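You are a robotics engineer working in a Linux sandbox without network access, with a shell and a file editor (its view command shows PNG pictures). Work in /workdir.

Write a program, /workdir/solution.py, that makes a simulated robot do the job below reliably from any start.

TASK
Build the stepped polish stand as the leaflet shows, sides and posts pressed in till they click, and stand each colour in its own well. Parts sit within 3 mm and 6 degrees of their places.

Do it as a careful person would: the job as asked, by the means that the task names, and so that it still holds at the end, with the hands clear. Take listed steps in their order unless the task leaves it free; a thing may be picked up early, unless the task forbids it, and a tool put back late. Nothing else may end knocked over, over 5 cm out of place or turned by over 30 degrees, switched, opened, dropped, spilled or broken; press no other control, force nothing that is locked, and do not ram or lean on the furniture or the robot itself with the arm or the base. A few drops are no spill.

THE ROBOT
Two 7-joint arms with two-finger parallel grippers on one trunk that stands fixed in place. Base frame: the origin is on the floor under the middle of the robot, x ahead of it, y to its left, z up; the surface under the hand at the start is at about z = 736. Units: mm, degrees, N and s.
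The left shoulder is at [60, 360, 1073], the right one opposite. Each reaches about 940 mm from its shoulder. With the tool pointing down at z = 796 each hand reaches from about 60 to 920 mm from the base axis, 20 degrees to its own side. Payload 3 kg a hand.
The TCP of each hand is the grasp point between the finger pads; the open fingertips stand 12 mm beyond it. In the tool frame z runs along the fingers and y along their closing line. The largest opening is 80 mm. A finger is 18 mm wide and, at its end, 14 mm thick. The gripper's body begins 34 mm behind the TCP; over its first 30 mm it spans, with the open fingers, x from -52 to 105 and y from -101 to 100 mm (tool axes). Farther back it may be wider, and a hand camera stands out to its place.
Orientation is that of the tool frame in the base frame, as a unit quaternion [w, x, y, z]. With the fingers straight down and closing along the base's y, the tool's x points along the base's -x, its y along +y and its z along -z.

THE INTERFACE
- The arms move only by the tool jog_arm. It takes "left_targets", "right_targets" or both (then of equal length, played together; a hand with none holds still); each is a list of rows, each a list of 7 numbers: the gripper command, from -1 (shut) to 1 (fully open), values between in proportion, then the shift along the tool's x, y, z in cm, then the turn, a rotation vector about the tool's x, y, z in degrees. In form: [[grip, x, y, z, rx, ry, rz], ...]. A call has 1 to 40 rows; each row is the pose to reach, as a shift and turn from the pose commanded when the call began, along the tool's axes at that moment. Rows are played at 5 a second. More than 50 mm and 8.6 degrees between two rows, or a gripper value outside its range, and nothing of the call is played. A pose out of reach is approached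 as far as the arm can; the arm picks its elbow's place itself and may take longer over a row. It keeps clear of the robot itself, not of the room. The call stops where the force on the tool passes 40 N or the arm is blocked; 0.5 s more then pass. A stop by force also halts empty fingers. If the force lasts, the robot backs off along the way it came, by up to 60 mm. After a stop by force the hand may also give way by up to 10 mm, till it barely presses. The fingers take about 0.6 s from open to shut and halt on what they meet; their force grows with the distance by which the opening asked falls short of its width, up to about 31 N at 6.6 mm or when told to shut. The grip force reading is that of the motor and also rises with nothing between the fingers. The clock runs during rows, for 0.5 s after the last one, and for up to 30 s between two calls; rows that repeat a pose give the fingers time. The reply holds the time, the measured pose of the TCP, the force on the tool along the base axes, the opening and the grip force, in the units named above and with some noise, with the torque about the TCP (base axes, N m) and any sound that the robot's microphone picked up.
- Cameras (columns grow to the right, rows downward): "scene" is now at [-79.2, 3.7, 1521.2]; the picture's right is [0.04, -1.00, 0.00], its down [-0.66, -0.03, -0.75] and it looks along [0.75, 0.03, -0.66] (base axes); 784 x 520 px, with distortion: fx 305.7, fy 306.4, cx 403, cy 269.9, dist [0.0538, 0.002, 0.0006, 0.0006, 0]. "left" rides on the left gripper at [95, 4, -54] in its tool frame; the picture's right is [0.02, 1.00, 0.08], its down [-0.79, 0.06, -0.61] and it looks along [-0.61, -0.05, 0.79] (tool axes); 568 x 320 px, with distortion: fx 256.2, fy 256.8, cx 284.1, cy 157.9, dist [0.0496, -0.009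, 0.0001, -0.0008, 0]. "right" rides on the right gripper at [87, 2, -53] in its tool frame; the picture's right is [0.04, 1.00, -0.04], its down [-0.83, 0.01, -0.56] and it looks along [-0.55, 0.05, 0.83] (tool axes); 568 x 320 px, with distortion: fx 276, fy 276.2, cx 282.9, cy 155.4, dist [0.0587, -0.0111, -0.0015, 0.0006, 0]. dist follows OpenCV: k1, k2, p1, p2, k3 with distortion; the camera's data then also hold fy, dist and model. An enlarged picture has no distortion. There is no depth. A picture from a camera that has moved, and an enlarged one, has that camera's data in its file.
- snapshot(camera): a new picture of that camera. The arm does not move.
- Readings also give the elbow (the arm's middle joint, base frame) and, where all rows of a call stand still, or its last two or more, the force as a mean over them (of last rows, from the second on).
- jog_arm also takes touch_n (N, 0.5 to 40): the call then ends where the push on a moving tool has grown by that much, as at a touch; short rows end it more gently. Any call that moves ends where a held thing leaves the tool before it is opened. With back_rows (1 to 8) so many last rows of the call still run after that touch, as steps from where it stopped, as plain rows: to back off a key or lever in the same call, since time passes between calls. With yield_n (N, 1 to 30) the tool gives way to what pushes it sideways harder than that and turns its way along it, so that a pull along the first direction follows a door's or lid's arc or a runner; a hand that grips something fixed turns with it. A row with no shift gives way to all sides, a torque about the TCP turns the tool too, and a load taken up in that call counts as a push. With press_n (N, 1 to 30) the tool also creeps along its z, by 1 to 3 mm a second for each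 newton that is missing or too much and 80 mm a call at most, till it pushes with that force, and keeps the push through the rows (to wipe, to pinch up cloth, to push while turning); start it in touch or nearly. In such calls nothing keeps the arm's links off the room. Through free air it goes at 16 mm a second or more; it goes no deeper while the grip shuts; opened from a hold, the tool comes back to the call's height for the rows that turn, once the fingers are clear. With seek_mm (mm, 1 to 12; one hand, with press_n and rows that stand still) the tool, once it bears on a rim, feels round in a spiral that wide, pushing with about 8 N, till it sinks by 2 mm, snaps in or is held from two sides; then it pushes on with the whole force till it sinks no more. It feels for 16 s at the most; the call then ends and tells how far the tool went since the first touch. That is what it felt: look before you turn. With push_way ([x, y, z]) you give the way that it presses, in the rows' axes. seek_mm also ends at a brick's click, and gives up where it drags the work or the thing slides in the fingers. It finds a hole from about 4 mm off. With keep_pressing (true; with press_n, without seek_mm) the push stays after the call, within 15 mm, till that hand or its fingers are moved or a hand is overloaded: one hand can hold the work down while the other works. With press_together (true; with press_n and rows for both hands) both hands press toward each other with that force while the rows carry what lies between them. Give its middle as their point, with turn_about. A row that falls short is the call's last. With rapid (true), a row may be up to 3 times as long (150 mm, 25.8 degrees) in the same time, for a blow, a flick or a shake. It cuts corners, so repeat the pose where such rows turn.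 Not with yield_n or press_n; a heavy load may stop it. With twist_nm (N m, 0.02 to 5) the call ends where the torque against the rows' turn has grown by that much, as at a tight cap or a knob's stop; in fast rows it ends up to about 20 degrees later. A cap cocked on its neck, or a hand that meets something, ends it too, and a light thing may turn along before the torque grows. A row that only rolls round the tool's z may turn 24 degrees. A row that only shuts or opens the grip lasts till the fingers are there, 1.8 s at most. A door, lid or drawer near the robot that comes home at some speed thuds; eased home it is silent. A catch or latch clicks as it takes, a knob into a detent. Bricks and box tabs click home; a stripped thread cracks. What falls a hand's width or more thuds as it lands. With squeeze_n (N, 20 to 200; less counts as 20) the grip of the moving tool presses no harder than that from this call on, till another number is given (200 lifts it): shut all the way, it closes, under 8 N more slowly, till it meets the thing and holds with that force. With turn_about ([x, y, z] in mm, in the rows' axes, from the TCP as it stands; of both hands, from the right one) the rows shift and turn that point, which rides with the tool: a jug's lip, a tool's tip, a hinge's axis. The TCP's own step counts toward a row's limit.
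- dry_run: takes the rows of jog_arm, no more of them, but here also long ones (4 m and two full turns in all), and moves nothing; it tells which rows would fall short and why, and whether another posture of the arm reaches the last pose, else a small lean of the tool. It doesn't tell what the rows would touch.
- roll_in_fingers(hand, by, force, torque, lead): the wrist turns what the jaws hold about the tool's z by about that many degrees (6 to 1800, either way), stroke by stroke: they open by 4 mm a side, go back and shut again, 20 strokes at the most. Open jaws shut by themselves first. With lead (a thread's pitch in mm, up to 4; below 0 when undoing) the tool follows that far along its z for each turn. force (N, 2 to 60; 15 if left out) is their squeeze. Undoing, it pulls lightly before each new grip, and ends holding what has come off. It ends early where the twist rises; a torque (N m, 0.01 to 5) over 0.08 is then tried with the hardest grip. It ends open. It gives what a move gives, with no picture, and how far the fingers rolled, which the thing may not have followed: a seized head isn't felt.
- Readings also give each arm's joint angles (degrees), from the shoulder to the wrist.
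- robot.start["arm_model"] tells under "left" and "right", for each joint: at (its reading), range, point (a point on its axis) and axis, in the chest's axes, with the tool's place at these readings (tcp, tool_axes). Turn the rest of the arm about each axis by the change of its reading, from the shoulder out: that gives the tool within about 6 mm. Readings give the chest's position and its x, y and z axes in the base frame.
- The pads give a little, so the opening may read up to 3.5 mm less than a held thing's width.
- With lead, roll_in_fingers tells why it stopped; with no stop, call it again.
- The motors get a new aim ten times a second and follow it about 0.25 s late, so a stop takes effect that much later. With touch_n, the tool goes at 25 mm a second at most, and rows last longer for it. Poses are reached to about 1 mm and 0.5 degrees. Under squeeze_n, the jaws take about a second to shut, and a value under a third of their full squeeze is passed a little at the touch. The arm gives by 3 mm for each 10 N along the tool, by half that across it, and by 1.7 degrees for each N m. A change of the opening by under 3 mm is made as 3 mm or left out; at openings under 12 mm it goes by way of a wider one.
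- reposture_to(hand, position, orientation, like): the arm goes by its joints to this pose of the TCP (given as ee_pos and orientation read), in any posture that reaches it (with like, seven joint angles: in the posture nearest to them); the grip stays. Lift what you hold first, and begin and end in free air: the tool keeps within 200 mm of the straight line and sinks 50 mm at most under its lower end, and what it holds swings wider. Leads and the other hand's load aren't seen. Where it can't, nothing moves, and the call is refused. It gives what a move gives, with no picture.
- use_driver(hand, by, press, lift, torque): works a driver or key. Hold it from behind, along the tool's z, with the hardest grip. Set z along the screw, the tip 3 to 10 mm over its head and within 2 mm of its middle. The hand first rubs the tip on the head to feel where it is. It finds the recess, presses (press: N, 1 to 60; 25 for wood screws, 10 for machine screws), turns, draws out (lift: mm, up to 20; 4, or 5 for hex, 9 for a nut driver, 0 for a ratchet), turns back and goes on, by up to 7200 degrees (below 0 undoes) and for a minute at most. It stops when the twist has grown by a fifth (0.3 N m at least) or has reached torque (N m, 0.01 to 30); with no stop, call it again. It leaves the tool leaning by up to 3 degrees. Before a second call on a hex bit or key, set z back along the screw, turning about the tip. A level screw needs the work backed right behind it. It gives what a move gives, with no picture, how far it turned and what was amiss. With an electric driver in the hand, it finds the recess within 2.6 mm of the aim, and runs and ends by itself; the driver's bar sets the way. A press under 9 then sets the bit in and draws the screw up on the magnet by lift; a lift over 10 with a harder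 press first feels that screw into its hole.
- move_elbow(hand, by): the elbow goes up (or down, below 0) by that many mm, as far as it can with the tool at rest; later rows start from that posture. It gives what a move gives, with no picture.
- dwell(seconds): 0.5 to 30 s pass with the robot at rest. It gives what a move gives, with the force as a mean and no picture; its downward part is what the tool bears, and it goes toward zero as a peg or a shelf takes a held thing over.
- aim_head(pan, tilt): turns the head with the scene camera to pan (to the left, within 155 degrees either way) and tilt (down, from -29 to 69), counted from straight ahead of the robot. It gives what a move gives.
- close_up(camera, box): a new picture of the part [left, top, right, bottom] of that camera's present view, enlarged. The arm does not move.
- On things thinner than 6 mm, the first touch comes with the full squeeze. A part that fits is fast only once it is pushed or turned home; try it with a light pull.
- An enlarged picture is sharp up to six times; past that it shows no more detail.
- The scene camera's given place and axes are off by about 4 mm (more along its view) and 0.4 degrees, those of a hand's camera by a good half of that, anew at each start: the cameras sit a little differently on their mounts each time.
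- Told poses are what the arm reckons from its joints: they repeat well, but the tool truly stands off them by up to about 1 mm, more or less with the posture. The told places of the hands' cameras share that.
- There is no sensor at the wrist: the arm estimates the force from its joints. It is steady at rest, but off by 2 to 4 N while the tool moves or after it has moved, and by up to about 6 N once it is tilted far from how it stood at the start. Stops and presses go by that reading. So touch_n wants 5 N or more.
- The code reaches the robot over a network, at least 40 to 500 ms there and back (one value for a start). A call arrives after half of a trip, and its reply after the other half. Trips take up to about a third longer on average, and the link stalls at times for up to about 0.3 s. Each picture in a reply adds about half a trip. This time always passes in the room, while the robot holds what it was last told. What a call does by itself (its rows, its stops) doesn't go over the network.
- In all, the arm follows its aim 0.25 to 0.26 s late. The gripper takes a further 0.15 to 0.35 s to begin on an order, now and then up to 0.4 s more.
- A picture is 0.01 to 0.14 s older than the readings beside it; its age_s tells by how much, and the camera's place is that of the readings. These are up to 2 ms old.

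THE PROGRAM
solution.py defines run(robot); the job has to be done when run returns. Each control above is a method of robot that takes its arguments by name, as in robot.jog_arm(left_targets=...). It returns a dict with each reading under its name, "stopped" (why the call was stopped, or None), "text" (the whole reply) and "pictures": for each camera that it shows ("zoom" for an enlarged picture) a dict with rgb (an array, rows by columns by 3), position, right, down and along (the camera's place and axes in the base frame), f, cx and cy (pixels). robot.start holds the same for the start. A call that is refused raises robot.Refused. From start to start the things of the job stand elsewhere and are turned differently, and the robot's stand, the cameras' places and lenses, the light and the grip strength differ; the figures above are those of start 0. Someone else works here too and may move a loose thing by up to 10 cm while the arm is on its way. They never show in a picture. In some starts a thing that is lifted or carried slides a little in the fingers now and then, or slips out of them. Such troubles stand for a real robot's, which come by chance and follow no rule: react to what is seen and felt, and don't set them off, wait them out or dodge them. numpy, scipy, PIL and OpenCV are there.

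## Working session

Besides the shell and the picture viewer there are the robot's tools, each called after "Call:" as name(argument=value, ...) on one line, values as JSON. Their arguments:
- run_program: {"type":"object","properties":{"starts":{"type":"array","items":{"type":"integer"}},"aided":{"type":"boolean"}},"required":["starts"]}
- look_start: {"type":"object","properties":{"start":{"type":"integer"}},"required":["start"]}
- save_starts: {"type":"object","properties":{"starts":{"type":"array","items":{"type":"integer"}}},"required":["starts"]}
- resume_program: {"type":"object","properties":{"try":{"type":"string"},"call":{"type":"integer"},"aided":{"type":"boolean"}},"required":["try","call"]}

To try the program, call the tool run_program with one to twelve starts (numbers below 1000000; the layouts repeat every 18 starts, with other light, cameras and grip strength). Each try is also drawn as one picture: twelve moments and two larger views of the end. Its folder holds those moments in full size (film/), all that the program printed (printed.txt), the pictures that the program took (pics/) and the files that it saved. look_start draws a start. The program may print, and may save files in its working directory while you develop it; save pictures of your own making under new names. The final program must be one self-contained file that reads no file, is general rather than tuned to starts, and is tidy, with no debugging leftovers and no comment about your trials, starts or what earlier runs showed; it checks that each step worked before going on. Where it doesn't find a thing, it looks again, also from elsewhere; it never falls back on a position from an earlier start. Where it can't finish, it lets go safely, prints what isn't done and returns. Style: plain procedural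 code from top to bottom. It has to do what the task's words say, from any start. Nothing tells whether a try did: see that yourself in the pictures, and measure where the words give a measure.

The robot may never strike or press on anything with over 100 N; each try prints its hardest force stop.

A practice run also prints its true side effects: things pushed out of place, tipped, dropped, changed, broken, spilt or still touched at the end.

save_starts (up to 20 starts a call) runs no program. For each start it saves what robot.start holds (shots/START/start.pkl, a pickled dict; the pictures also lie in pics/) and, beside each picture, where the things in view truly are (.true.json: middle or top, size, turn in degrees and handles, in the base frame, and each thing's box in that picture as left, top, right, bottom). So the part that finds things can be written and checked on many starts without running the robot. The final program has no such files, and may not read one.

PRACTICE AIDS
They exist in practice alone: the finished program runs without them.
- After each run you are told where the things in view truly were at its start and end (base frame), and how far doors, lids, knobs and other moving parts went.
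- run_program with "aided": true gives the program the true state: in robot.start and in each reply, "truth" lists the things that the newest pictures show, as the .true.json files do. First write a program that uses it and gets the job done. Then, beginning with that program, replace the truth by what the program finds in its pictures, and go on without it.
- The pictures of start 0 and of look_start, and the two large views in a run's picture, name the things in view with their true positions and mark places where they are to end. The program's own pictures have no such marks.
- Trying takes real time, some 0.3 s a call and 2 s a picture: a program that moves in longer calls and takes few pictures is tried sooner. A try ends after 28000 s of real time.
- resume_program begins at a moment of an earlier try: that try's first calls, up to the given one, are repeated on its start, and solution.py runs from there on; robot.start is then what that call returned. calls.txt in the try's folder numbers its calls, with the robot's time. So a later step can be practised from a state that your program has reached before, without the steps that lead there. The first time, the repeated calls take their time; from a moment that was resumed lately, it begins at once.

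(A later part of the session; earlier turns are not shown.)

```bash
cd /workdir/dev && ls -ld --time-style=full-iso ../solution.py ../runs/020_*/film.png | cut -c30-; f=../runs/020_start1/printed.txt; awk -F'[][ ]' '$2<135' $f | grep -v steer | cut -c1-170 | tail -24; grep "probe" $f | sed -n 8,30p | cut -c1-60 | tr '\n' ' ' | sed 's/\[[0-9]* [0-9]*s\] probe//g; s/  */ /g'; echo; grep -B4 "SETBACK" $f | cut -c1-170 | sed -n 7,40p
```

```text
494 1970-01-01 00:00:00.000000000 +0000 ../runs/020_start1/film.png
459 1970-01-01 00:00:00.000000000 +0000 ../runs/020_start2/film.png
784 1970-01-01 00:00:00.000000000 +0000 ../runs/020_start7/film.png
632 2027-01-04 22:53:56.760439264 +0000 ../solution.py
[94 214s] in hand 0.93 [0.89 0.71 0.7  0.79] slip [ 0.47  0.06  0.09  0.03 -0.02  0.01] foot [ 0.46 -0.04 -0.05]
[94 214s] stand 0.65 [-0.84  0.06 -0.18  0.    0.    0.26]
[100 224s] lower 5.5 lag 3.3 [-2.0, -2.2, 5.1] []
[100 224s] probe 0 [ 0.83  0.17 11.23 -0.21 -0.32 -0.11]
[101 225s] lower -5.5 lag -2.9 [0.0, 0.1, -2.8] []
[103 228s] lower 5.5 lag 2.7 [-2.0, -1.0, 3.8] []
[103 228s] probe 1 [-0.66  0.04 10.93 -0.12 -0.2   0.  ]
[104 230s] lower -5.5 lag -2.9 [0.1, -2.2, -1.4] []
[109 236s] lower 5.5 lag 2.2 [-0.6, -0.3, 2.6] []
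[109 236s] probe 2 [ 0.47 -0.93 10.93 -0.11 -0.2  -0.11]
[110 238s] lower -5.5 lag -2.5 [0.6, -0.1, -1.4] []
[115 244s] lower 5.5 lag 3.0 [-2.0, -1.7, 5.3] []
[115 244s] probe 3 [ 0.55  0.22 10.93 -0.15  0.03  0.13]
[116 246s] lower -5.5 lag -3.2 [-0.5, -0.4, -3.0] []
[121 252s] lower 5.5 lag 2.9 [-2.4, -0.9, 3.1] []
[121 252s] probe 4 [-0.56 -0.03 10.43 -0.21 -0.32 -0.11]
[122 254s] lower -5.5 lag -3.3 [-0.2, -0.6, -2.5] []
[127 260s] lower 5.5 lag 2.5 [-0.5, -2.1, 2.3] []
[127 260s] probe 5 [ 0.18  0.05 11.23 -0.16  0.15  0.13]
[128 262s] lower -5.5 lag -2.6 [1.0, -0.8, -1.2] []
[133 268s] lower 5.5 lag 2.8 [-0.8, -1.5, 4.4] []
[133 268s] probe 6 [ 0.22  0.37 10.83 -0.15  0.14  0.  ]
[134 270s] lower -5.5 lag -2.4 [0.4, -0.1, -1.5] []
                                                                                                                                                                          
 7 [-0.14 -0.45 10.53 -0.11 -0.2 -0.11] 8 [ 0.67 0.15 10.93 -0.16 0.15 0.13] 9 [-0.24 0.04 10.63 -0.13 -0.09 0. ] 10 [ 0.78 -0.46 10.33 -0.11 -0.2 -0.11] 11 [-0.21 1.09 11.43 0.04 0.4 0.14] 12 [-0.08 0.03 10.44 -0.07 -0.65 0.01] 13 [ 1.32 0.37 10.53 -0.12 -0.2 0.12] 14 [-0.52 0.49 11.13 -0.03 0.05 0.13] 15 [-0.11 -0.59 10.53 0.14 -0.4 -0.21] 16 [ 1.19 1.17 11.43 0.07 0.17 0.14] 17 [-0.25 -0.1 10.63 -0.08 -0.54 -0.11] 18 [ 0.9 -0.67 10.43 -0.08 -0.54 0.01] 19 [-0.35 1.15 11.43 -0.05 0.16 0.13] 20 [-1.13 -1.18 11.33 -0.22 -0.32 -0. ] 21 [ 1.87 1.21 11.33 -0.02 -0.07 0.01] 22 [-1.28 0.51 11.03 -0.11 -0.31 0.12] 23 [ 0.88 -1.25 11.63 -0.03 0.05 0.13] 24 [ 0.19 0.84 11.13 -0.12 -0.2 0.12] 25 [-0.48 -0.46 10.63 -0.08 -0.54 0.01] 26 [ 1.74 0.12 10.34 -0.07 -0.65 0.01] 27 [-0.38 1.25 11.03 -0.16 0.15 0.24] 28 [-0.09 -1.57 11.53 -0.02 -0.07 0.13] 29 [ 1.75 0.78 10.83 -0.13 -0.09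 0.12] 
[506 885s] steer [-0.36  0.16  0.53]
[507 886s] steer [ 0.74 -0.24 -0.67]
[509 889s] gap 16.1 16.07 slack [-0.31 -0.    0.48 -0.   -0.01  0.  ] [0.7, 0.9, -0.9]
[512 898s] in hand 0.0 [0.45 0.   0.22 0.  ] slip [  9.53   0.01 -10.17  -0.    19.59   0.  ] foot [-30.1    0.01  15.63]
[512 898s] SETBACK the bottle has slipped in the fingers
[517 907s] stand from head 0.86 [-0.42 -0.85  0.    0.    0.   -0.14]
[518 907s] PLAN stage bottle right cost 1.85 at [11.32 -0.01 58.61] tilt -9.61 w 16.07
[520 917s] in hand 0.4 [0.67 0.59 0.57 0.58] slip [-14.25   0.61   8.25  -0.03 -19.11  -0.  ] foot [35.24  0.64 -6.24]
[520 917s] SETBACK the bottle has slipped in the fingers
[525 924s] stand from head 0.86 [-0.01 -0.01  0.    0.    0.   -0.01]
[527 924s] PLAN stage bottle right cost 1.85 at [-1.37 -0.61 69.11] tilt 9.5 w 16.07
[529 936s] in hand 0.58 [0.65 0.82 0.55 0.77] slip [ 5.33 -0.33 -3.37  0.03 -2.09  0.  ] foot [-2.18 -0.36  4.3 ]
[529 936s] SETBACK the bottle has slipped in the fingers
--
[570 1014s] steer [ 0.48 -0.36 -0.17]
[571 1015s] steer [-0.02  0.24  0.43]
[572 1016s] gap 16.3 16.07 slack [ 0.06  0.    0.59  0.   -0.06  0.  ] [-0.9, -1.0, -0.3]
[575 1023s] in hand 0.58 [0.66 0.64 0.84 0.61] slip [  6.85   0.15  -6.42   0.02 -13.2    0.01] foot [11.06  0.13 10.2 ]
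[575 1023s] SETBACK the bottle has slipped in the fingers
[580 1032s] stand from head 0.86 [-1.51  0.14  0.    0.    0.   -0.09]
[582 1032s] PLAN stage bottle right cost 1.95 at [ 1.97 -0.15 57.93] tilt 33.14 w 16.07
[584 1044s] in hand 0.56 [0.48 0.74 0.64 0.66] slip [-2.99  0.03  7.07 -0.02 13.03 -0.01] foot [-14.37   0.06  -5.62]
[584 1044s] SETBACK the bottle has slipped in the fingers
--
[678 1193s] IN bottle 0
[679 1195s] lower 6.18 lag -0.42 [0.9, -0.5, -0.8] []
[682 1199s] stand 0.85 [-4.22  0.45  0.73  0.    0.    0.64]
[682 1199s] after 0.0 [-0. -0.  0.  0.  0.  0.]
[682 1199s] SETBACK the bottle 4 of the top ledge is not seated
--
[720 1294s] stand 0.83 [-4.19  0.77  0.73  0.    0.    0.82]
[720 1294s] after 0.71 [-0.04  0.22  0.1   0.02 -0.03 -0.01]
[766 1331s] PLAN bottle 2 of the middle ledge left cost 3.95 at [ 0.    0.   67.58] tilt -30.0 w 16.07
[768 1337s]    weak bottle [ 536.25 -345.47  752.9 ] 61 0.28
```

```bash
cd /workdir && ls dev dev/src && wc -l dev/src/*.py && ls
```

```text
dev:
brief.py
build.py
debug.py
env.py
exp007.py
exp012.py
exp017.py
geo.py
jobs
lib0.py
lib1.py
meas.py
meas2.py
mont.py
show.py
src
sub.py
t1.py
t10.py
t11.py
t12.py
t13.py
t14.py
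t15.py
t2.py
t3.py
t4.py
t5.py
t6.py
t7.py
t8.py
t9.py

dev/src:
a_shapes.py
b_vision.py
c_motion.py
d_survey.py
e_plan.py
f_work.py
  277 dev/src/a_shapes.py
  434 dev/src/b_vision.py
  236 dev/src/c_motion.py
  181 dev/src/d_survey.py
  213 dev/src/e_plan.py
  212 dev/src/f_work.py
 1553 total
dev
pics
runs
shots
solution.py
start0
```

```bash
cd /workdir/dev && cat src/a_shapes.py src/b_vision.py
```

```text
"""Build the stepped polish stand and stand each bottle in the well that the leaflet gives it.

Every part is found by matching a model of its edges to the pictures. It is looked at again
before it is gripped, once more in the fingers above its place, and after it is let go.
Lengths are in mm and angles in degrees; poses are 4 x 4 matrices in the robot's base frame.
A part's own frame has its origin in the middle of its underside, x towards the back of the
finished stand and y towards its left.
"""
import itertools

import cv2
import numpy as np
from scipy.optimize import linear_sum_assignment
from scipy.spatial.transform import Rotation


class Record:
    """Some values under their names."""

    def __init__(self, **values):
        vars(self).update(values)


X, Y, Z = np.eye(3)
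HANDS = ('left', 'right')
job = Record()  # all that is known about the robot and the work; filled in by begin()


# ---------------------------------------------------------------- poses

def shift(*vector):
    T = np.eye(4)
    T[:3, 3] = np.ravel(vector)
    return T


def turn(axis, degrees=1.0):
    T = np.eye(4)
    T[:3, :3] = cv2.Rodrigues(np.radians(np.asarray(axis, float) * degrees))[0]
    return T


def inverse(T):
    return np.linalg.inv(T)


def apply(T, points):
    return points @ T[:3, :3].T + T[:3, 3]


def from_step(step):
    """The pose for a shift and a rotation vector, six numbers in all."""
    return shift(step[:3]) @ turn(step[3:])


def step_between(A, B):
    """The shift and the rotation vector that lead from pose A to pose B, in A's axes."""
    T = inverse(A) @ B
    return np.r_[T[:3, 3], Rotation.from_matrix(T[:3, :3]).as_rotvec(degrees=True)]


def apart(A, B):
    """The distance and the angle between two poses."""
    step = step_between(A, B)
    return np.linalg.norm(step[:3]), np.linalg.norm(step[3:])


def unit(v):
    return v / np.maximum(np.sqrt((v * v).sum(-1, keepdims=True)), 1e-9)


def bearing(v):
    return np.degrees(np.arctan2(v[1], v[0]))


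def wrapped(degrees):
    return (degrees + 180) % 360 - 180


def grid(*axes):
    return np.stack(np.meshgrid(*axes, indexing='ij'), -1).reshape(-1, len(axes)).astype(float)


# ---------------------------------------------------------------- the parts' shapes
# Sizes are those of the kit's design; job.scale is the measured size of the kit on the table.
# An edge sample holds a point, the edge's direction, the normals of the two faces that meet
# there and, for the outline of a round surface, its radius round that point.

STEPS = ((-47, 26), (0, 56), (47, 86))  # a side's steps: middle and height
BASE_TOP, SEAT_FLOOR = 20, 8
GROOVE_X, GROOVE_Y, SOCKET_X, SOCKET_Y = -14, 100, 74, 70
POST_TOP, FORK_FLOOR = 184, 166
LEDGE_TOP, WELL_FLOOR = 14, 4
WELLS_Y = (63, 21, -21, -63)
CAP_TOP = 76


def line(a, b, normal1, normal2, count=None):
    a, b = np.array(a, float), np.array(b, float)
    count = count or int(2 + np.linalg.norm(b - a) ** 0.6)
    points = a + (b - a) * np.linspace(0.08, 0.92, count)[:, None]
    return np.c_[points, np.tile(np.r_[unit(b - a), normal1, normal2, 0], (count, 1))]


def rectangle(x0, x1, y0, y1, z, face=Z, outward=1):
    """The four edges of a level face, or with outward = -1 of a hole in it."""
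    return [line((x0, y0, z), (x1, y0, z), face, -outward * Y),
            line((x0, y1, z), (x1, y1, z), face, outward * Y),
            line((x0, y0, z), (x0, y1, z), face, -outward * X),
            line((x1, y0, z), (x1, y1, z), face, outward * X)]


def uprights(x, facing, half, z0, z1):
    return [line((x, s * half, z0), (x, s * half, z1), facing * X, s * Y) for s in (-1, 1)]


def ring(y, z, radius, count, outward=0, upward=1):
    """A level circle on a surface that faces so much outward and upward."""
    angle = np.arange(count) * 2 * np.pi / count
    out = np.c_[np.cos(angle), np.sin(angle), 0 * angle]
    normal = unit(outward * out + upward * Z)
    return np.c_[(0, y, z) + radius * out, np.cross(Z, out), normal, normal, 0 * angle]


def flanks(x, heights, radii, count):
    """The two outlines of an upright cone."""
    return [np.linspace(*(np.r_[x, 0, z, Z, Z, Z, s * r] for z, r in zip(heights, radii)), count)
            for s in (-1, 1)]


def skin(low, high, spacing):
    """Points on the faces of a box."""
    points = grid(*(np.linspace(a, b, int((b - a) / spacing) + 2) for a, b in zip(low, high)))
    return points[(np.isclose(points, low) | np.isclose(points, high)).any(1)]


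def shape(edges, boxes, tint=None, core=(), points=None, spacing=9):
    """Edge samples, boxes that hold the part, and inner points that show its tint."""
    if points is None:
        points = np.vstack([skin(low, high, spacing) for low, high in boxes])
    return Record(edges=np.vstack(edges), boxes=np.array(boxes, float), tint=tint,
                  core=np.array(core, float), points=points)


def base_shape():
    edges = rectangle(-92, 92, -115, 115, BASE_TOP)
    for s in (-1, 1):
        for x, y, a, b in ((GROOVE_X, s * GROOVE_Y, 71, 5), (SOCKET_X, s * SOCKET_Y, 8.5, 8.5)):
            edges += rectangle(x - a, x + a, y - b, y + b, BASE_TOP, outward=-1)
    return shape(edges, [((-92, -115, 0), (92, 115, BASE_TOP))], 'wood',
                 grid((-80, 0, 80), (-90, -30, 30, 90), [BASE_TOP]))


def side_shape():
    half, below = 4.4, 0
    edges = rectangle(-70.3, 70.3, -half, half, 0, -Z) + uprights(70.3, 1, half, 0, 86)
    edges.append(line((70.3, -half, 86), (70.3, half, 86), Z, X))
    boxes, core = [], []
    for x, top in STEPS:
        edges += rectangle(x - 23.4, x + 23.4, -half, half, top)[:3]
        edges += uprights(x - 23.4, -1, half, below, top) + flanks(x, (top + 2, top + 8), (3, 3), 3)
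        boxes += [((x - 23.4, -half, 0), (x + 23.4, half, top)),
                  ((x - 2.6, -2.6, top), (x + 2.6, 2.6, top + 12))]
        core += [(x + dx, 0, top - dz) for dx, dz in ((-17, 6), (17, 6), (0, 16))]
        below = top
    return shape(edges, boxes, 'pink', core + [(62, 0, 50), (35, 0, 45), (62, 0, 25)])


def post_shape():
    half = 7.85
    edges = rectangle(-half, half, -half, half, 0, -Z)
    for s in (-1, 1):
        edges += uprights(s * half, s, half, 0, POST_TOP)
        edges.append(line((s * half, -half, POST_TOP), (s * half, half, POST_TOP), Z, s * X))
        edges.append(line((s * 4.7, -half, POST_TOP), (s * 4.7, half, POST_TOP), Z, Z))
        y, face = s * half, s * Y
        edges.append(line((-3, y, FORK_FLOOR), (3, y, FORK_FLOOR), face, face))
        edges += [line((x, y, FORK_FLOOR), (x, y, POST_TOP - 3), face, face) for x in (-3, 3)]
    return shape(edges, [((-half, -half, 0), (half, half, POST_TOP))], 'wood',
                 grid([0], [0], np.linspace(178, 35, 12)))


def sign_shape():
    edges = rectangle(-2.5, 2.5, -100, 100, 54) + rectangle(-2.5, 2.5, -100, 100, 0, -Z)
    edges += uprights(-2.5, -1, 100, 0, 54) + uprights(2.5, 1, 100, 0, 54)
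    edges.append(line((-2.5, -100, 18.5), (-2.5, 100, 18.5), -X, -X))
    return shape(edges, [((-2.5, -100, 0), (2.5, 100, 54))], 'pink',
                 grid([-2.5], (-92, 92, -72, 72), (8, 13)))


def ledge_shape():
    edges = rectangle(-22, 22, -113, 113, LEDGE_TOP)
    edges += [samples[::3] for samples in rectangle(-22, 22, -113, 113, 0, -Z)]
    edges += [ring(y, LEDGE_TOP, 15.5, 20) for y in WELLS_Y]
    edges += [ring(y, LEDGE_TOP, 3.65, 10) for y in (-GROOVE_Y, GROOVE_Y)]
    box = (-22, -113, 0), (22, 113, LEDGE_TOP)
    points = np.vstack([skin(*box, 9)] + [ring(y, LEDGE_TOP, 15.5, 20)[:, :3] for y in WELLS_Y])
    for y in WELLS_Y:
        points = points[np.hypot(points[:, 0], points[:, 1] - y) > 15.4]
    return shape(edges, [box], 'wood', grid((-15, 15), (-104, 104, -63, 63, -21, 21), [9]), points)


def bottle_shape():
    edges = [ring(0, CAP_TOP, 8, 20, -1, 0.6), ring(0, 72.5, 8.3, 20, 1, 0.3),
             ring(0, 40, 9, 16, 1, -0.3), ring(0, 1, 13.7, 16, 1, -0.3)]
    edges += flanks(0, (49, 71), (8.8, 8.2), 8) + flanks(0, (6, 30), (13.9, 14.45), 8)
    profile = ((0, 13.5), (12, 14), (24, 14.3), (35, 14.5), (48, 9), (62, 8.5), (76, 8.3))
    return shape(edges, [((-14.5, -14.5, 0), (14.5, 14.5, 39)), ((-9, -9, 39), (9, 9, 76))],
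                 points=np.vstack([ring(0, z, r, 14)[:, :3] for z, r in profile]))


def on_chart(x, y):
    """Where the leaflet's view from above shows the point x, y of the base."""
    return np.stack([0 * x, 0.369 * y - 100.3, 0.369 * x + 44.7], -1)


def leaflet_shape():
    """An A3 board with the frames of the steps and the outline of the view from above."""
    strokes = [((0, -200, z), (0, 200, z)) for z in (6.5, 94, 180, 267)]
    strokes += [((0, y, 94 if abs(y) == 100 else 6.5), (0, y, 267)) for y in range(-200, 201, 100)]
    board = np.array([(0, 209, 0), (0, -209, 0), (0, -209, 298), (0, 209, 298)])
    chart = on_chart(np.array([-92, -92, 92, 92]), np.array([115, -115, -115, 115]))
    for corners in (board, chart):
        strokes += zip(corners, np.roll(corners, 1, 0))
    return shape([line(a, b, -X, -X, 14) for a, b in strokes], [((0, -210, 0), (3, 210, 298))],
                 spacing=14)


def pads_shape():
    """The pads of the open fingers, in the tool's frame."""
    strokes = np.array([((8.7, 49.3, -4.4), (8.7, 49.2, 8.5)), ((8.7, 42, 9.15), (8.7, 48, 9.15)),
                        ((8.7, 42, -5.65), (8.7, 48, -5.65)), ((-8.7, 42, -5.6), (-8.7, 48, -5.6))])
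    edges = [line(a, b, X, X, 8) for a, b in np.concatenate([strokes, strokes * (1, -1, 1)])]
    return shape(edges, [((-9, -54, -6), (9, 54, 12))])


SHAPES = {'base': base_shape(), 'side': side_shape(), 'post': post_shape(), 'sign': sign_shape(),
          'ledge': ledge_shape(), 'bottle': bottle_shape(), 'leaflet': leaflet_shape(),
          'pads': pads_shape()}


def new_part(kind, T):
    return Record(kind=kind, T=T, placed=False, colour=None, tried=[])


def size_of(kind):
    return 1.0 if kind in ('leaflet', 'pads') else job.scale


def points_of(kind, T):
    return apply(T, SHAPES[kind].points * size_of(kind))


def boxes_of(kind):
    return SHAPES[kind].boxes * size_of(kind)


def gap_to(boxes, points):
    """The least distance from the points to the boxes; below 0 if one lies inside."""
    if not len(points):
        return np.inf
    out = np.maximum(boxes[:, None, 0] - points, points - boxes[:, None, 1])
    return (np.sqrt((np.maximum(out, 0) ** 2).sum(-1)) + np.minimum(out.max(-1), 0)).min()


def hand_boxes(hand, opening):
    """Boxes round the fingers, the gripper, its camera and the last link, in the tool's frame."""
    y, camera = opening / 2, job.mount[hand][:3, 3] - 28 * job.mount[hand][:3, 2]
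    finger = np.array([((-9, y, -9), (9, y + 14, 12)), ((-10, y + 1, -22), (10, y + 21, -9)),
                       ((-11, y + 1, -36), (11, y + 27, -22))])
    mirrored = np.sort(finger * (1, -1, 1), axis=1)
    body = [((-21, -102, -56), (21, 102, -34)), ((-31, -103, -101), (31, 103, -56)),
            ((-53, -26, -92), (-20, 26, -43)), (camera - 26, camera + 26),
            ((30, -10, -104), (95, 12, -64)),
            ((-45, -28, -165), (45, 28, -100)), ((-28, -45, -165), (28, 45, -100)),
            ((0, 0, -165), (72, 72, -122))]
    return np.concatenate([finger, mirrored, body])


# ---------------------------------------------------------------- pictures

DIRECTIONS = 12  # bins for the direction of an edge in a picture


def camera_pose(picture):
    T = shift(picture['position'])
    axes = np.c_[picture['right'], picture['down'], picture['along']]
    T[:3, :3] = Rotation.from_matrix(axes).as_matrix()
    return T


def tool_pose(hand):
    w, x, y, z = job.reply[hand + '_orientation']
    T = shift(job.reply[hand + '_ee_pos'])
    T[:3, :3] = Rotation.from_quat([x, y, z, w]).as_matrix()
    return T


def finger_gap(hand):
    return job.reply[hand + '_finger_gap']


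def make_view(camera, picture):
    rgb = np.asarray(picture['rgb'], np.float32)
    hands = [(tool_pose(h), hand_boxes(h, finger_gap(h))[:6 if h == camera else None]) for h in HANDS]
    return Record(camera=camera, T=camera_pose(picture) @ job.correction[camera], rgb=rgb,
                  image=cv2.GaussianBlur(rgb, (0, 0), 0.9),
                  focal=(picture['f'], picture.get('fy', picture['f'])),
                  centre=(picture['cx'] - 0.5, picture['cy'] - 0.5), dist=picture.get('dist'),
                  size=np.array(rgb.shape[1::-1]), hands=hands, edge_distance=None)


def project(view, points):
    """The pixels of points; those behind the camera land far outside the picture."""
    d = (points - view.T[:3, 3]) @ view.T[:3, :3]
    depth = np.maximum(d[..., 2], 1e-3)
    x, y = np.clip(d[..., 0] / depth, -2, 2), np.clip(d[..., 1] / depth, -2, 2)
    if view.dist is not None:
        k1, k2, p1, p2, k3 = view.dist
        r2 = np.minimum(x * x + y * y, 3)
        gain = 1 + r2 * (k1 + r2 * (k2 + r2 * k3))
        x, y = (x * gain + 2 * p1 * x * y + p2 * (r2 + 2 * x * x),
                y * gain + p1 * (r2 + 2 * y * y) + 2 * p2 * x * y)
    return np.stack([x, y], -1) * view.focal + view.centre


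def in_picture(view, pixels, border=3):
    return ((pixels > border) & (pixels < view.size - 1 - border)).all(-1)


def cells(view, pixels):
    """Row and column indices for pixels."""
    index = np.clip(np.rint(pixels), 0, view.size - 1).astype(int)
    return index[..., 1], index[..., 0]


def snapshot(camera):
    return make_view(camera, job.robot.snapshot(camera=camera)['pictures'][camera])


def close_up(wide, points):
    """A new picture of that part of an unenlarged view in which the points lie."""
    pixels = np.clip(project(wide, points), 0, wide.size)
    low, high = pixels.min(0), pixels.max(0)
    half = np.clip(((high - low) / wide.size).max(), 1 / 6, 1) * wide.size / 2
    middle = np.clip((low + high) / 2, half, wide.size - half)
    box = np.rint(np.r_[middle - half, middle + half]).astype(int).tolist()
    reply = job.robot.close_up(camera=wide.camera, box=box)
    return make_view(wide.camera, reply['pictures']['zoom'])


def balanced(view):
    """The picture without its colour cast, which is judged by its greyer pixels."""
    pixels = view.rgb[::4, ::4].reshape(-1, 3) + 1
    pixels = pixels[pixels.mean(1) > np.percentile(pixels.mean(1), 20) - 1]
    cast = np.ones(3)
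    for _ in range(3):
        tinge = np.log(pixels / cast).std(1)
        grey = pixels[tinge <= np.percentile(tinge, 40)]
        cast = np.median(grey / grey.mean(1, keepdims=True), 0)
    return cv2.GaussianBlur((view.rgb / cast).astype(np.float32), (0, 0), 0.8)


def tint_mask(view, tint):
    hue, saturation, value = cv2.split(cv2.cvtColor(balanced(view), cv2.COLOR_RGB2HSV))
    middle, width = {'wood': (36, 22), 'pink': (335, 24)}[tint]
    return (abs(wrapped(hue - middle)) < width) & (saturation > 0.24) & (value > 18)


def edge_distance(view):
    """For each direction, every pixel's distance to the nearest edge that runs that way."""
    if view.edge_distance is None:
        lifted = np.sqrt((view.image + 8) * 255)
< truncated lines 374-404 >
... part's points lie behind a hand, another part or the part itself."""
    blocks = view.hands + [(p.T, boxes_of(p.kind)) for p in job.parts
                           if p is not part and not p.kind == part.kind == 'base']
    if part.kind == 'side':
        blocks.append((part.T, boxes_of('side') + [[0.4], [-0.4]]))
    result = np.zeros(len(points), bool)
    for T, boxes in blocks:
        eye = apply(inverse(T), view.T[:3, 3])
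        rays = apply(inverse(T), points) - eye + 1e-9
        reach = (boxes[:, :, None] - eye) / rays
        enter, leave = reach.min(1).max(-1), reach.max(1).min(-1)
        short = 1 - 2 / np.linalg.norm(rays, axis=1)
        result |= ((enter < leave) & (enter > 0) & (enter < short)).any(0)
    return result


def likeness(kind, poses, view, slack, every=1):
    """For each pose, the share of the shape's edges that the picture has within slack mm."""
    result = []
    for batch in np.array_split(poses, len(poses) // 1500 + 1):
        points, along, facing = outline(kind, batch, view, every)
        pixels = project(view, points)
        run = project(view, points + along) - pixels
        way = np.rint(np.arctan2(run[..., 1], run[..., 0]) * DIRECTIONS / np.pi).astype(int)
        off = edge_distance(view)[(way % DIRECTIONS, *cells(view, pixels))]
        allowed = 1.5 + slack * view.focal[0] / np.linalg.norm(points - view.T[:3, 3], axis=-1)
        match = np.where(in_picture(view, pixels), np.clip(1 - (off / allowed) ** 2, 0, 1), 0.3)
        result.append((match * facing).sum(1) / np.maximum(facing.sum(1), 1))
    return np.concatenate(result)


def measure(part, view, reach):
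    """How far the picture's edges lie from the part's visible edge samples, across them.

    Gives the samples, the directions across, the offsets in mm (nan where the picture has no
    edge within reach) and the size of a pixel at each sample.
    """
    points, along, facing = (a[0] for a in outline(part.kind, part.T[None], view))
    seen = facing & in_picture(view, project(view, points))
    seen[seen] = ~hidden(points[seen], view, part)
    points, along = points[seen], along[seen]
    across = unit(np.cross(along, points - view.T[:3, 3]))
    pixel = (points - view.T[:3, 3]) @ view.T[:3, 2] / view.focal[0]
    if not len(points):
        return points, across, pixel, pixel
    width = np.maximum(reach / pixel, 2)[:, None]
    steps = np.arange(-int(width.max()) - 2, int(width.max()) + 2.1, 0.5)
    probes = points[:, None] + (across * pixel[:, None])[:, None] * steps[:, None]
    profile = 0
    for side in (-1, 0, 1):
        at = project(view, probes + side * (along * pixel[:, None])[:, None]).astype(np.float32)
        profile += cv2.remap(view.image, at, None, cv2.INTER_CUBIC, None, cv2.BORDER_REPLICATE) / 3
    profile *= np.sqrt(64 / (abs(profile).mean(1, keepdims=True) + 8))
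    slope = np.linalg.norm(profile[:, 2:] - profile[:, :-2], axis=2)
    before, here, after, steps = slope[:, :-2], slope[:, 1:-1], slope[:, 2:], steps[2:-2]
    peaks = (here > before) & (here >= after) & (here > 3) & (abs(steps) <= width)
    merit = peaks * np.sqrt(here) * np.exp(-(steps / width) ** 2)
    best = np.arange(len(points)), merit.argmax(1)
    bend = np.minimum(before[best] - 2 * here[best] + after[best], -1e-6)
    offset = (steps[best[1]] + 0.25 * (before[best] - after[best]) / bend) * pixel
    return points, across, np.where(peaks.any(1), offset, np.nan), pixel


def weighted_edges(part, view, reach):
    """The edges that were found, each weighted by how sharp and how credible it is."""
    points, across, offset, pixel = measure(part, view, reach)
    weight = 1 / np.hypot(1.2 * pixel, 0.3) / np.hypot(1, offset / np.hypot(0.5 * pixel, reach / 4))
    found = np.isfinite(offset)
    return points[found], (across * weight[:, None])[found], (offset * weight)[found]


def step_effect(frame, points, across):
    """How a step in that frame moves the points across their edges."""
    moments = np.radians(np.cross(points - frame[:3, 3], across))
    return np.c_[across @ frame[:3, :3], moments @ frame[:3, :3]]


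def edges_confirmed(parts, views):
    """For each visible edge sample of the parts, whether the picture has an edge there."""
    hits = []
    for part, view in itertools.product(parts, views):
        _, _, offset, pixel = measure(part, view, 0.8)
        hits.append(abs(np.nan_to_num(offset, nan=9)) < np.hypot(0.8 * pixel, 0.4))
    return np.concatenate(hits)


def support(parts, views):
    hits = edges_confirmed(parts, views)
    return hits.sum() / (len(hits) + 4)


def fit(parts, views, frame, spread, reaches=(3, 2, 1.2, 0.8, 0.8)):
    """Move the parts as one until their edges lie on those of the pictures; gives the support.

    spread tells how far they may well be off, as a step in the given frame.
    """
    starts, step, spread = [part.T for part in parts], np.zeros(6), np.array(spread, float)
    for reach in reaches:
        A, b = [np.eye(6)], [-step]
        for part, view in itertools.product(parts, views):
            points, across, offset = weighted_edges(part, view, reach)
            A.append(step_effect(frame, points, across) * spread)
            b.append(offset)
        step += np.linalg.lstsq(np.vstack(A), np.concatenate(b), rcond=None)[0]
        for part, start in zip(parts, starts):
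            part.T = frame @ from_step(step * spread) @ inverse(frame) @ start
    return support(parts, views)


def fit_on_mat(part, views, reaches=(3, 2, 1.2, 0.8, 0.8), rise=0.0):
    middle = points_of(part.kind, part.T).mean(0)
    return fit([part], views, shift(middle), (3, 3, rise, 0, 0, 5), reaches)


def refit(part, views):
    """Fit a known part anew; its height, as these cameras see it, may be a little off."""
    known, results = part.T, []
    for rise in (0, -1.3, 1.3):
        part.T = shift(rise * Z) @ known
        results.append((fit_on_mat(part, views, rise=0.5) - 0.05 * abs(rise), part.T))
    score, part.T = max(results, key=lambda result: result[0])
    return score


def is_gone(part, views):
    """Whether the pictures show the part's place without it."""
    known = part.T
    refit(part, views)
    hits = edges_confirmed([part], views)
    part.T = known
    if len(hits) > 20 and hits.mean() < 0.5: note('   weak', part.kind, known[:3, 3], len(hits), hits.mean())
    return hits.sum() + 5 < 0.45 * len(hits)


def shifted(T, spans, spacing):
    """The pose, shifted to all points of a grid that spans so far along its own axes."""
    offsets = grid(*(np.arange(-span, span + 0.1, spacing) for span in spans))
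    poses = np.tile(T, (len(offsets), 1, 1))
    poses[:, :3, 3] = apply(T, offsets)
    return poses


def calibrate(base, views):
    """Fit the base's pose, the kit's size and the cameras' errors to all the views at once.

    A hand's camera is also matched to its own finger pads. Gives the least support of a view.
    """
    cameras, pads = list(job.correction), new_part('pads', np.eye(4))
    sights = [(base, view) for view in views]
    sights += [(pads, Record(**dict(vars(view), T=job.mount[view.camera], hands=[])))
               for view in views if view.camera in HANDS]
    spread = np.r_[50, 50, 30, 0, 0, 10, 0.05, 4, 4, 9, 0.6, 0.6, 0.6,
                   [2.2, 2.2, 3.5, 0.25, 0.25, 0.25] * 2,
                   np.repeat([0.5 if part is base else 0.2 for part, _ in sights], 3)]
    total = np.zeros(len(spread))
    for i, (part, view) in enumerate(sights):
        spacing, spans = (5, (75, 75, 25)) if part is base else (1.3, (9, 9, 9))
        near = shifted(part.T, spans, spacing)
        seen = new_part(part.kind, best_poses(part.kind, near, view, spacing, 1)[0])
        fit([seen], [view], seen.T, (4, 4, 4, 0, 0, 1), (0.75 * spacing, 1.5, 1, 0.8))
        own = part.T[:3, 3] - seen.T[:3, 3]
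        view.T = shift(own) @ view.T
        total[25 + 3 * i:28 + 3 * i] = own / spread[25 + 3 * i]
    for reach in (1.5, 1.5, 1.2, 0.8, 0.8):
        A, b = [np.eye(len(spread))], [-total]
        for i, (part, view) in enumerate(sights):
            points, across, offset = weighted_edges(part, view, reach)
            c, rows = 7 + 6 * cameras.index(view.camera), np.zeros((len(points), len(spread)))
            if part is base:
                rows[:, :6] = step_effect(base.T, points, across)
                rows[:, 6] = ((points - base.T[:3, 3]) * across).sum(1)
            rows[:, c:c + 6] = -step_effect(view.T, points, across)
            rows[:, 25 + 3 * i:28 + 3 * i] = -across  # the error that only this view has
            A.append(rows * spread)
            b.append(offset)
        step = np.linalg.lstsq(np.vstack(A), np.concatenate(b), rcond=None)[0]
        total += step
        step = step * spread
        base.T = base.T @ from_step(step[:6])
        job.scale *= 1 + step[6]
        errors = dict(zip(cameras, map(from_step, step[7:25].reshape(3, 6))))
        for poses in (job.correction, job.mount):
            poses.update({camera: T @ errors[camera] for camera, T in poses.items()})
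        for (_, view), own in zip(sights, step[25:].reshape(-1, 3)):
            view.T = shift(own) @ view.T @ errors[view.camera]
    return min(support([base], [view]) for view in views)


# ---------------------------------------------------------------- finding parts on the mat

def resting_poses(kind, fallen):
    """The ways a part can rest, with its middle over the origin."""
    tips = [np.eye(4)]
    if fallen:
        tips = {'side': [turn(X, 90), turn(X, -90)], 'post': [turn(X, 90), turn(Y, 90)],
                'sign': [turn(Y, 90), turn(Y, -90)], 'bottle': [turn(Y, 90)],
                'ledge': [turn(Y, 90), turn(Y, 180)]}[kind]
    poses = []
    for tip in tips:
        points = points_of(kind, tip)
        middle = (points.min(0) + points.max(0)) / 2
        rest = shift(-middle[0], -middle[1], -points[:, 2].min()) @ tip
        if kind == 'bottle' and not fallen:
            return [rest]
        step = min(15, np.degrees(8 / np.ptp(points[:, :2], axis=0).max()))
        span = 180 if kind in ('post', 'ledge') and not fallen else 360
        poses += [turn(Z, yaw) @ rest for yaw in np.arange(0, span, step)]
    return poses


def tinted_poses(kind, view, spots, rests):
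    """The poses, of all rests at all spots, at which the picture has the part's tint."""
    tint, core = SHAPES[kind].tint, SHAPES[kind].core * size_of(kind)
    mask = tint and tint_mask(view, tint)
    poses = []
    for rest in rests:
        left, misses = spots, np.zeros(len(spots))
        for point in core:
            pixels = project(view, left + apply(rest, point))
            misses = misses + ~(mask[cells(view, pixels)] & in_picture(view, pixels))
            left, misses = left[misses <= len(core) / 4], misses[misses <= len(core) / 4]
        batch = np.tile(rest, (len(left), 1, 1))
        batch[:, :3, 3] += left
        poses.append(batch)
    return np.concatenate(poses)


def best_poses(kind, poses, view, slack, count):
    """The poses that match the picture best, no two of them much alike."""
    every = max(1, len(SHAPES[kind].edges) // 45)
    if len(poses) > 3000:
        poses = poses[np.argsort(-likeness(kind, poses, view, slack, every))[:3000]]
    poses = poses[np.argsort(-likeness(kind, poses, view, slack))]
    chosen = []
    while len(poses) and len(chosen) < count:
        chosen.append(poses[0])
        change = abs(poses - poses[0])
        poses = poses[(change[:, :3, 3].max(1) > 2 * slack) | (change[:, :3, :3].max((1, 2)) > 0.4)]
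    return chosen


def overlaps(part):
    points = points_of(part.kind, part.T)
    return any(gap_to(boxes_of(other.kind), apply(inverse(other.T), points)) < -3.5
               or gap_to(boxes_of(other.kind), apply(inverse(other.T), points.mean(0)[None])) < 2
               for other in job.parts if other is not part)


def free_spots(xs, ys):
    """A grid of places on the table or the base, given in the mat's frame, that no part covers."""
    spots = apply(job.mat, grid(xs, ys, [0]))
    for part in job.parts:
        local = apply(inverse(part.T), spots + 4 * Z)
        covered = np.any([((local > low) & (local < high)).all(1)
                          for low, high in boxes_of(part.kind)], 0)
        if part is job.base:
            spots[covered] += BASE_TOP * job.scale * Z
        else:
            spots = spots[~covered]
    return spots


def find(kind, views, wanted, fallen):
    """Add up to so many loose parts of that kind to the known ones, the clearest first."""
    spacing = 2.5 if kind in ('bottle', 'post') and not fallen else 3.5
    spots = free_spots(np.arange(-270, 220, spacing), np.arange(-520, 520, spacing))
    guesses = []
    for view in views:
        shown = spots[in_picture(view, project(view, spots + 30 * Z))]
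        shown = shown[np.linalg.norm(shown - view.T[:3, 3], axis=1) < 2.3 * view.focal[0]]
        poses = tinted_poses(kind, view, shown, resting_poses(kind, fallen))
        guesses += [new_part(kind, T) for T in best_poses(kind, poses, view, spacing, 10 + 2 * wanted)]
    guesses = [g for g in guesses if not overlaps(g) and fit_on_mat(g, views, (3, 2, 1.2)) > 0.3]
    for _ in range(wanted):
        scores = [fit_on_mat(g, views, (0.8,)) for g in guesses]
        if max(scores, default=0) < 0.55:
            break
        job.parts.append(guesses.pop(int(np.argmax(scores))))
        guesses = [g for g in guesses if not overlaps(g)]


def find_base(wide):
    """The base, roughly, and a close picture of it; its height is yet to be measured."""
    spots = grid(np.arange(250, 1000, 8), np.arange(-800, 800, 8), [745])
    spots = spots[abs(np.hypot(spots[:, 0], spots[:, 1]) - 720) < 280]
    poses = tinted_poses('base', wide, spots, [turn(Z, yaw) for yaw in range(-70, 71, 4)])
    for T in best_poses('base', poses, wide, 8, 2):
        view = close_up(wide, apply(T, grid((-135, 135), (-160, 160), [10])))
        near = grid(*[np.arange(-15, 16, 3)] * 2, [0], [0], [0], np.arange(-6, 7, 2))
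        near = np.array([T @ from_step(step) for step in near])
        results = []
        for job.scale in np.arange(0.89, 1.08, 0.015):
            base = new_part('base', best_poses('base', near, view, 3, 1)[0])
            results.append((fit_on_mat(base, [view]), job.scale, base))
        score, job.scale, base = max(results, key=lambda result: result[0])
        if score > 0.55:
            return base, view
    return None, None


def find_leaflet(view):
    spots = apply(job.mat, grid(np.arange(110, 330, 6), np.arange(-260, 261, 6), [-3]))
    yaw = bearing(job.mat[:3, 0])
    rests = [turn(Z, yaw + off) @ turn(Y, 30) for off in range(-30, 31, 3)]
    poses = best_poses('leaflet', tinted_poses('leaflet', view, spots, rests), view, 6, 4)
    guesses = [new_part('leaflet', T) for T in poses]
    scores = [fit([g], [view], g.T, (8, 8, 1, 0.3, 2, 4), (8, 6, 4, 2, 1.2)) for g in guesses]
    return guesses[int(np.argmax(scores))] if max(scores) > 0.35 else None
```

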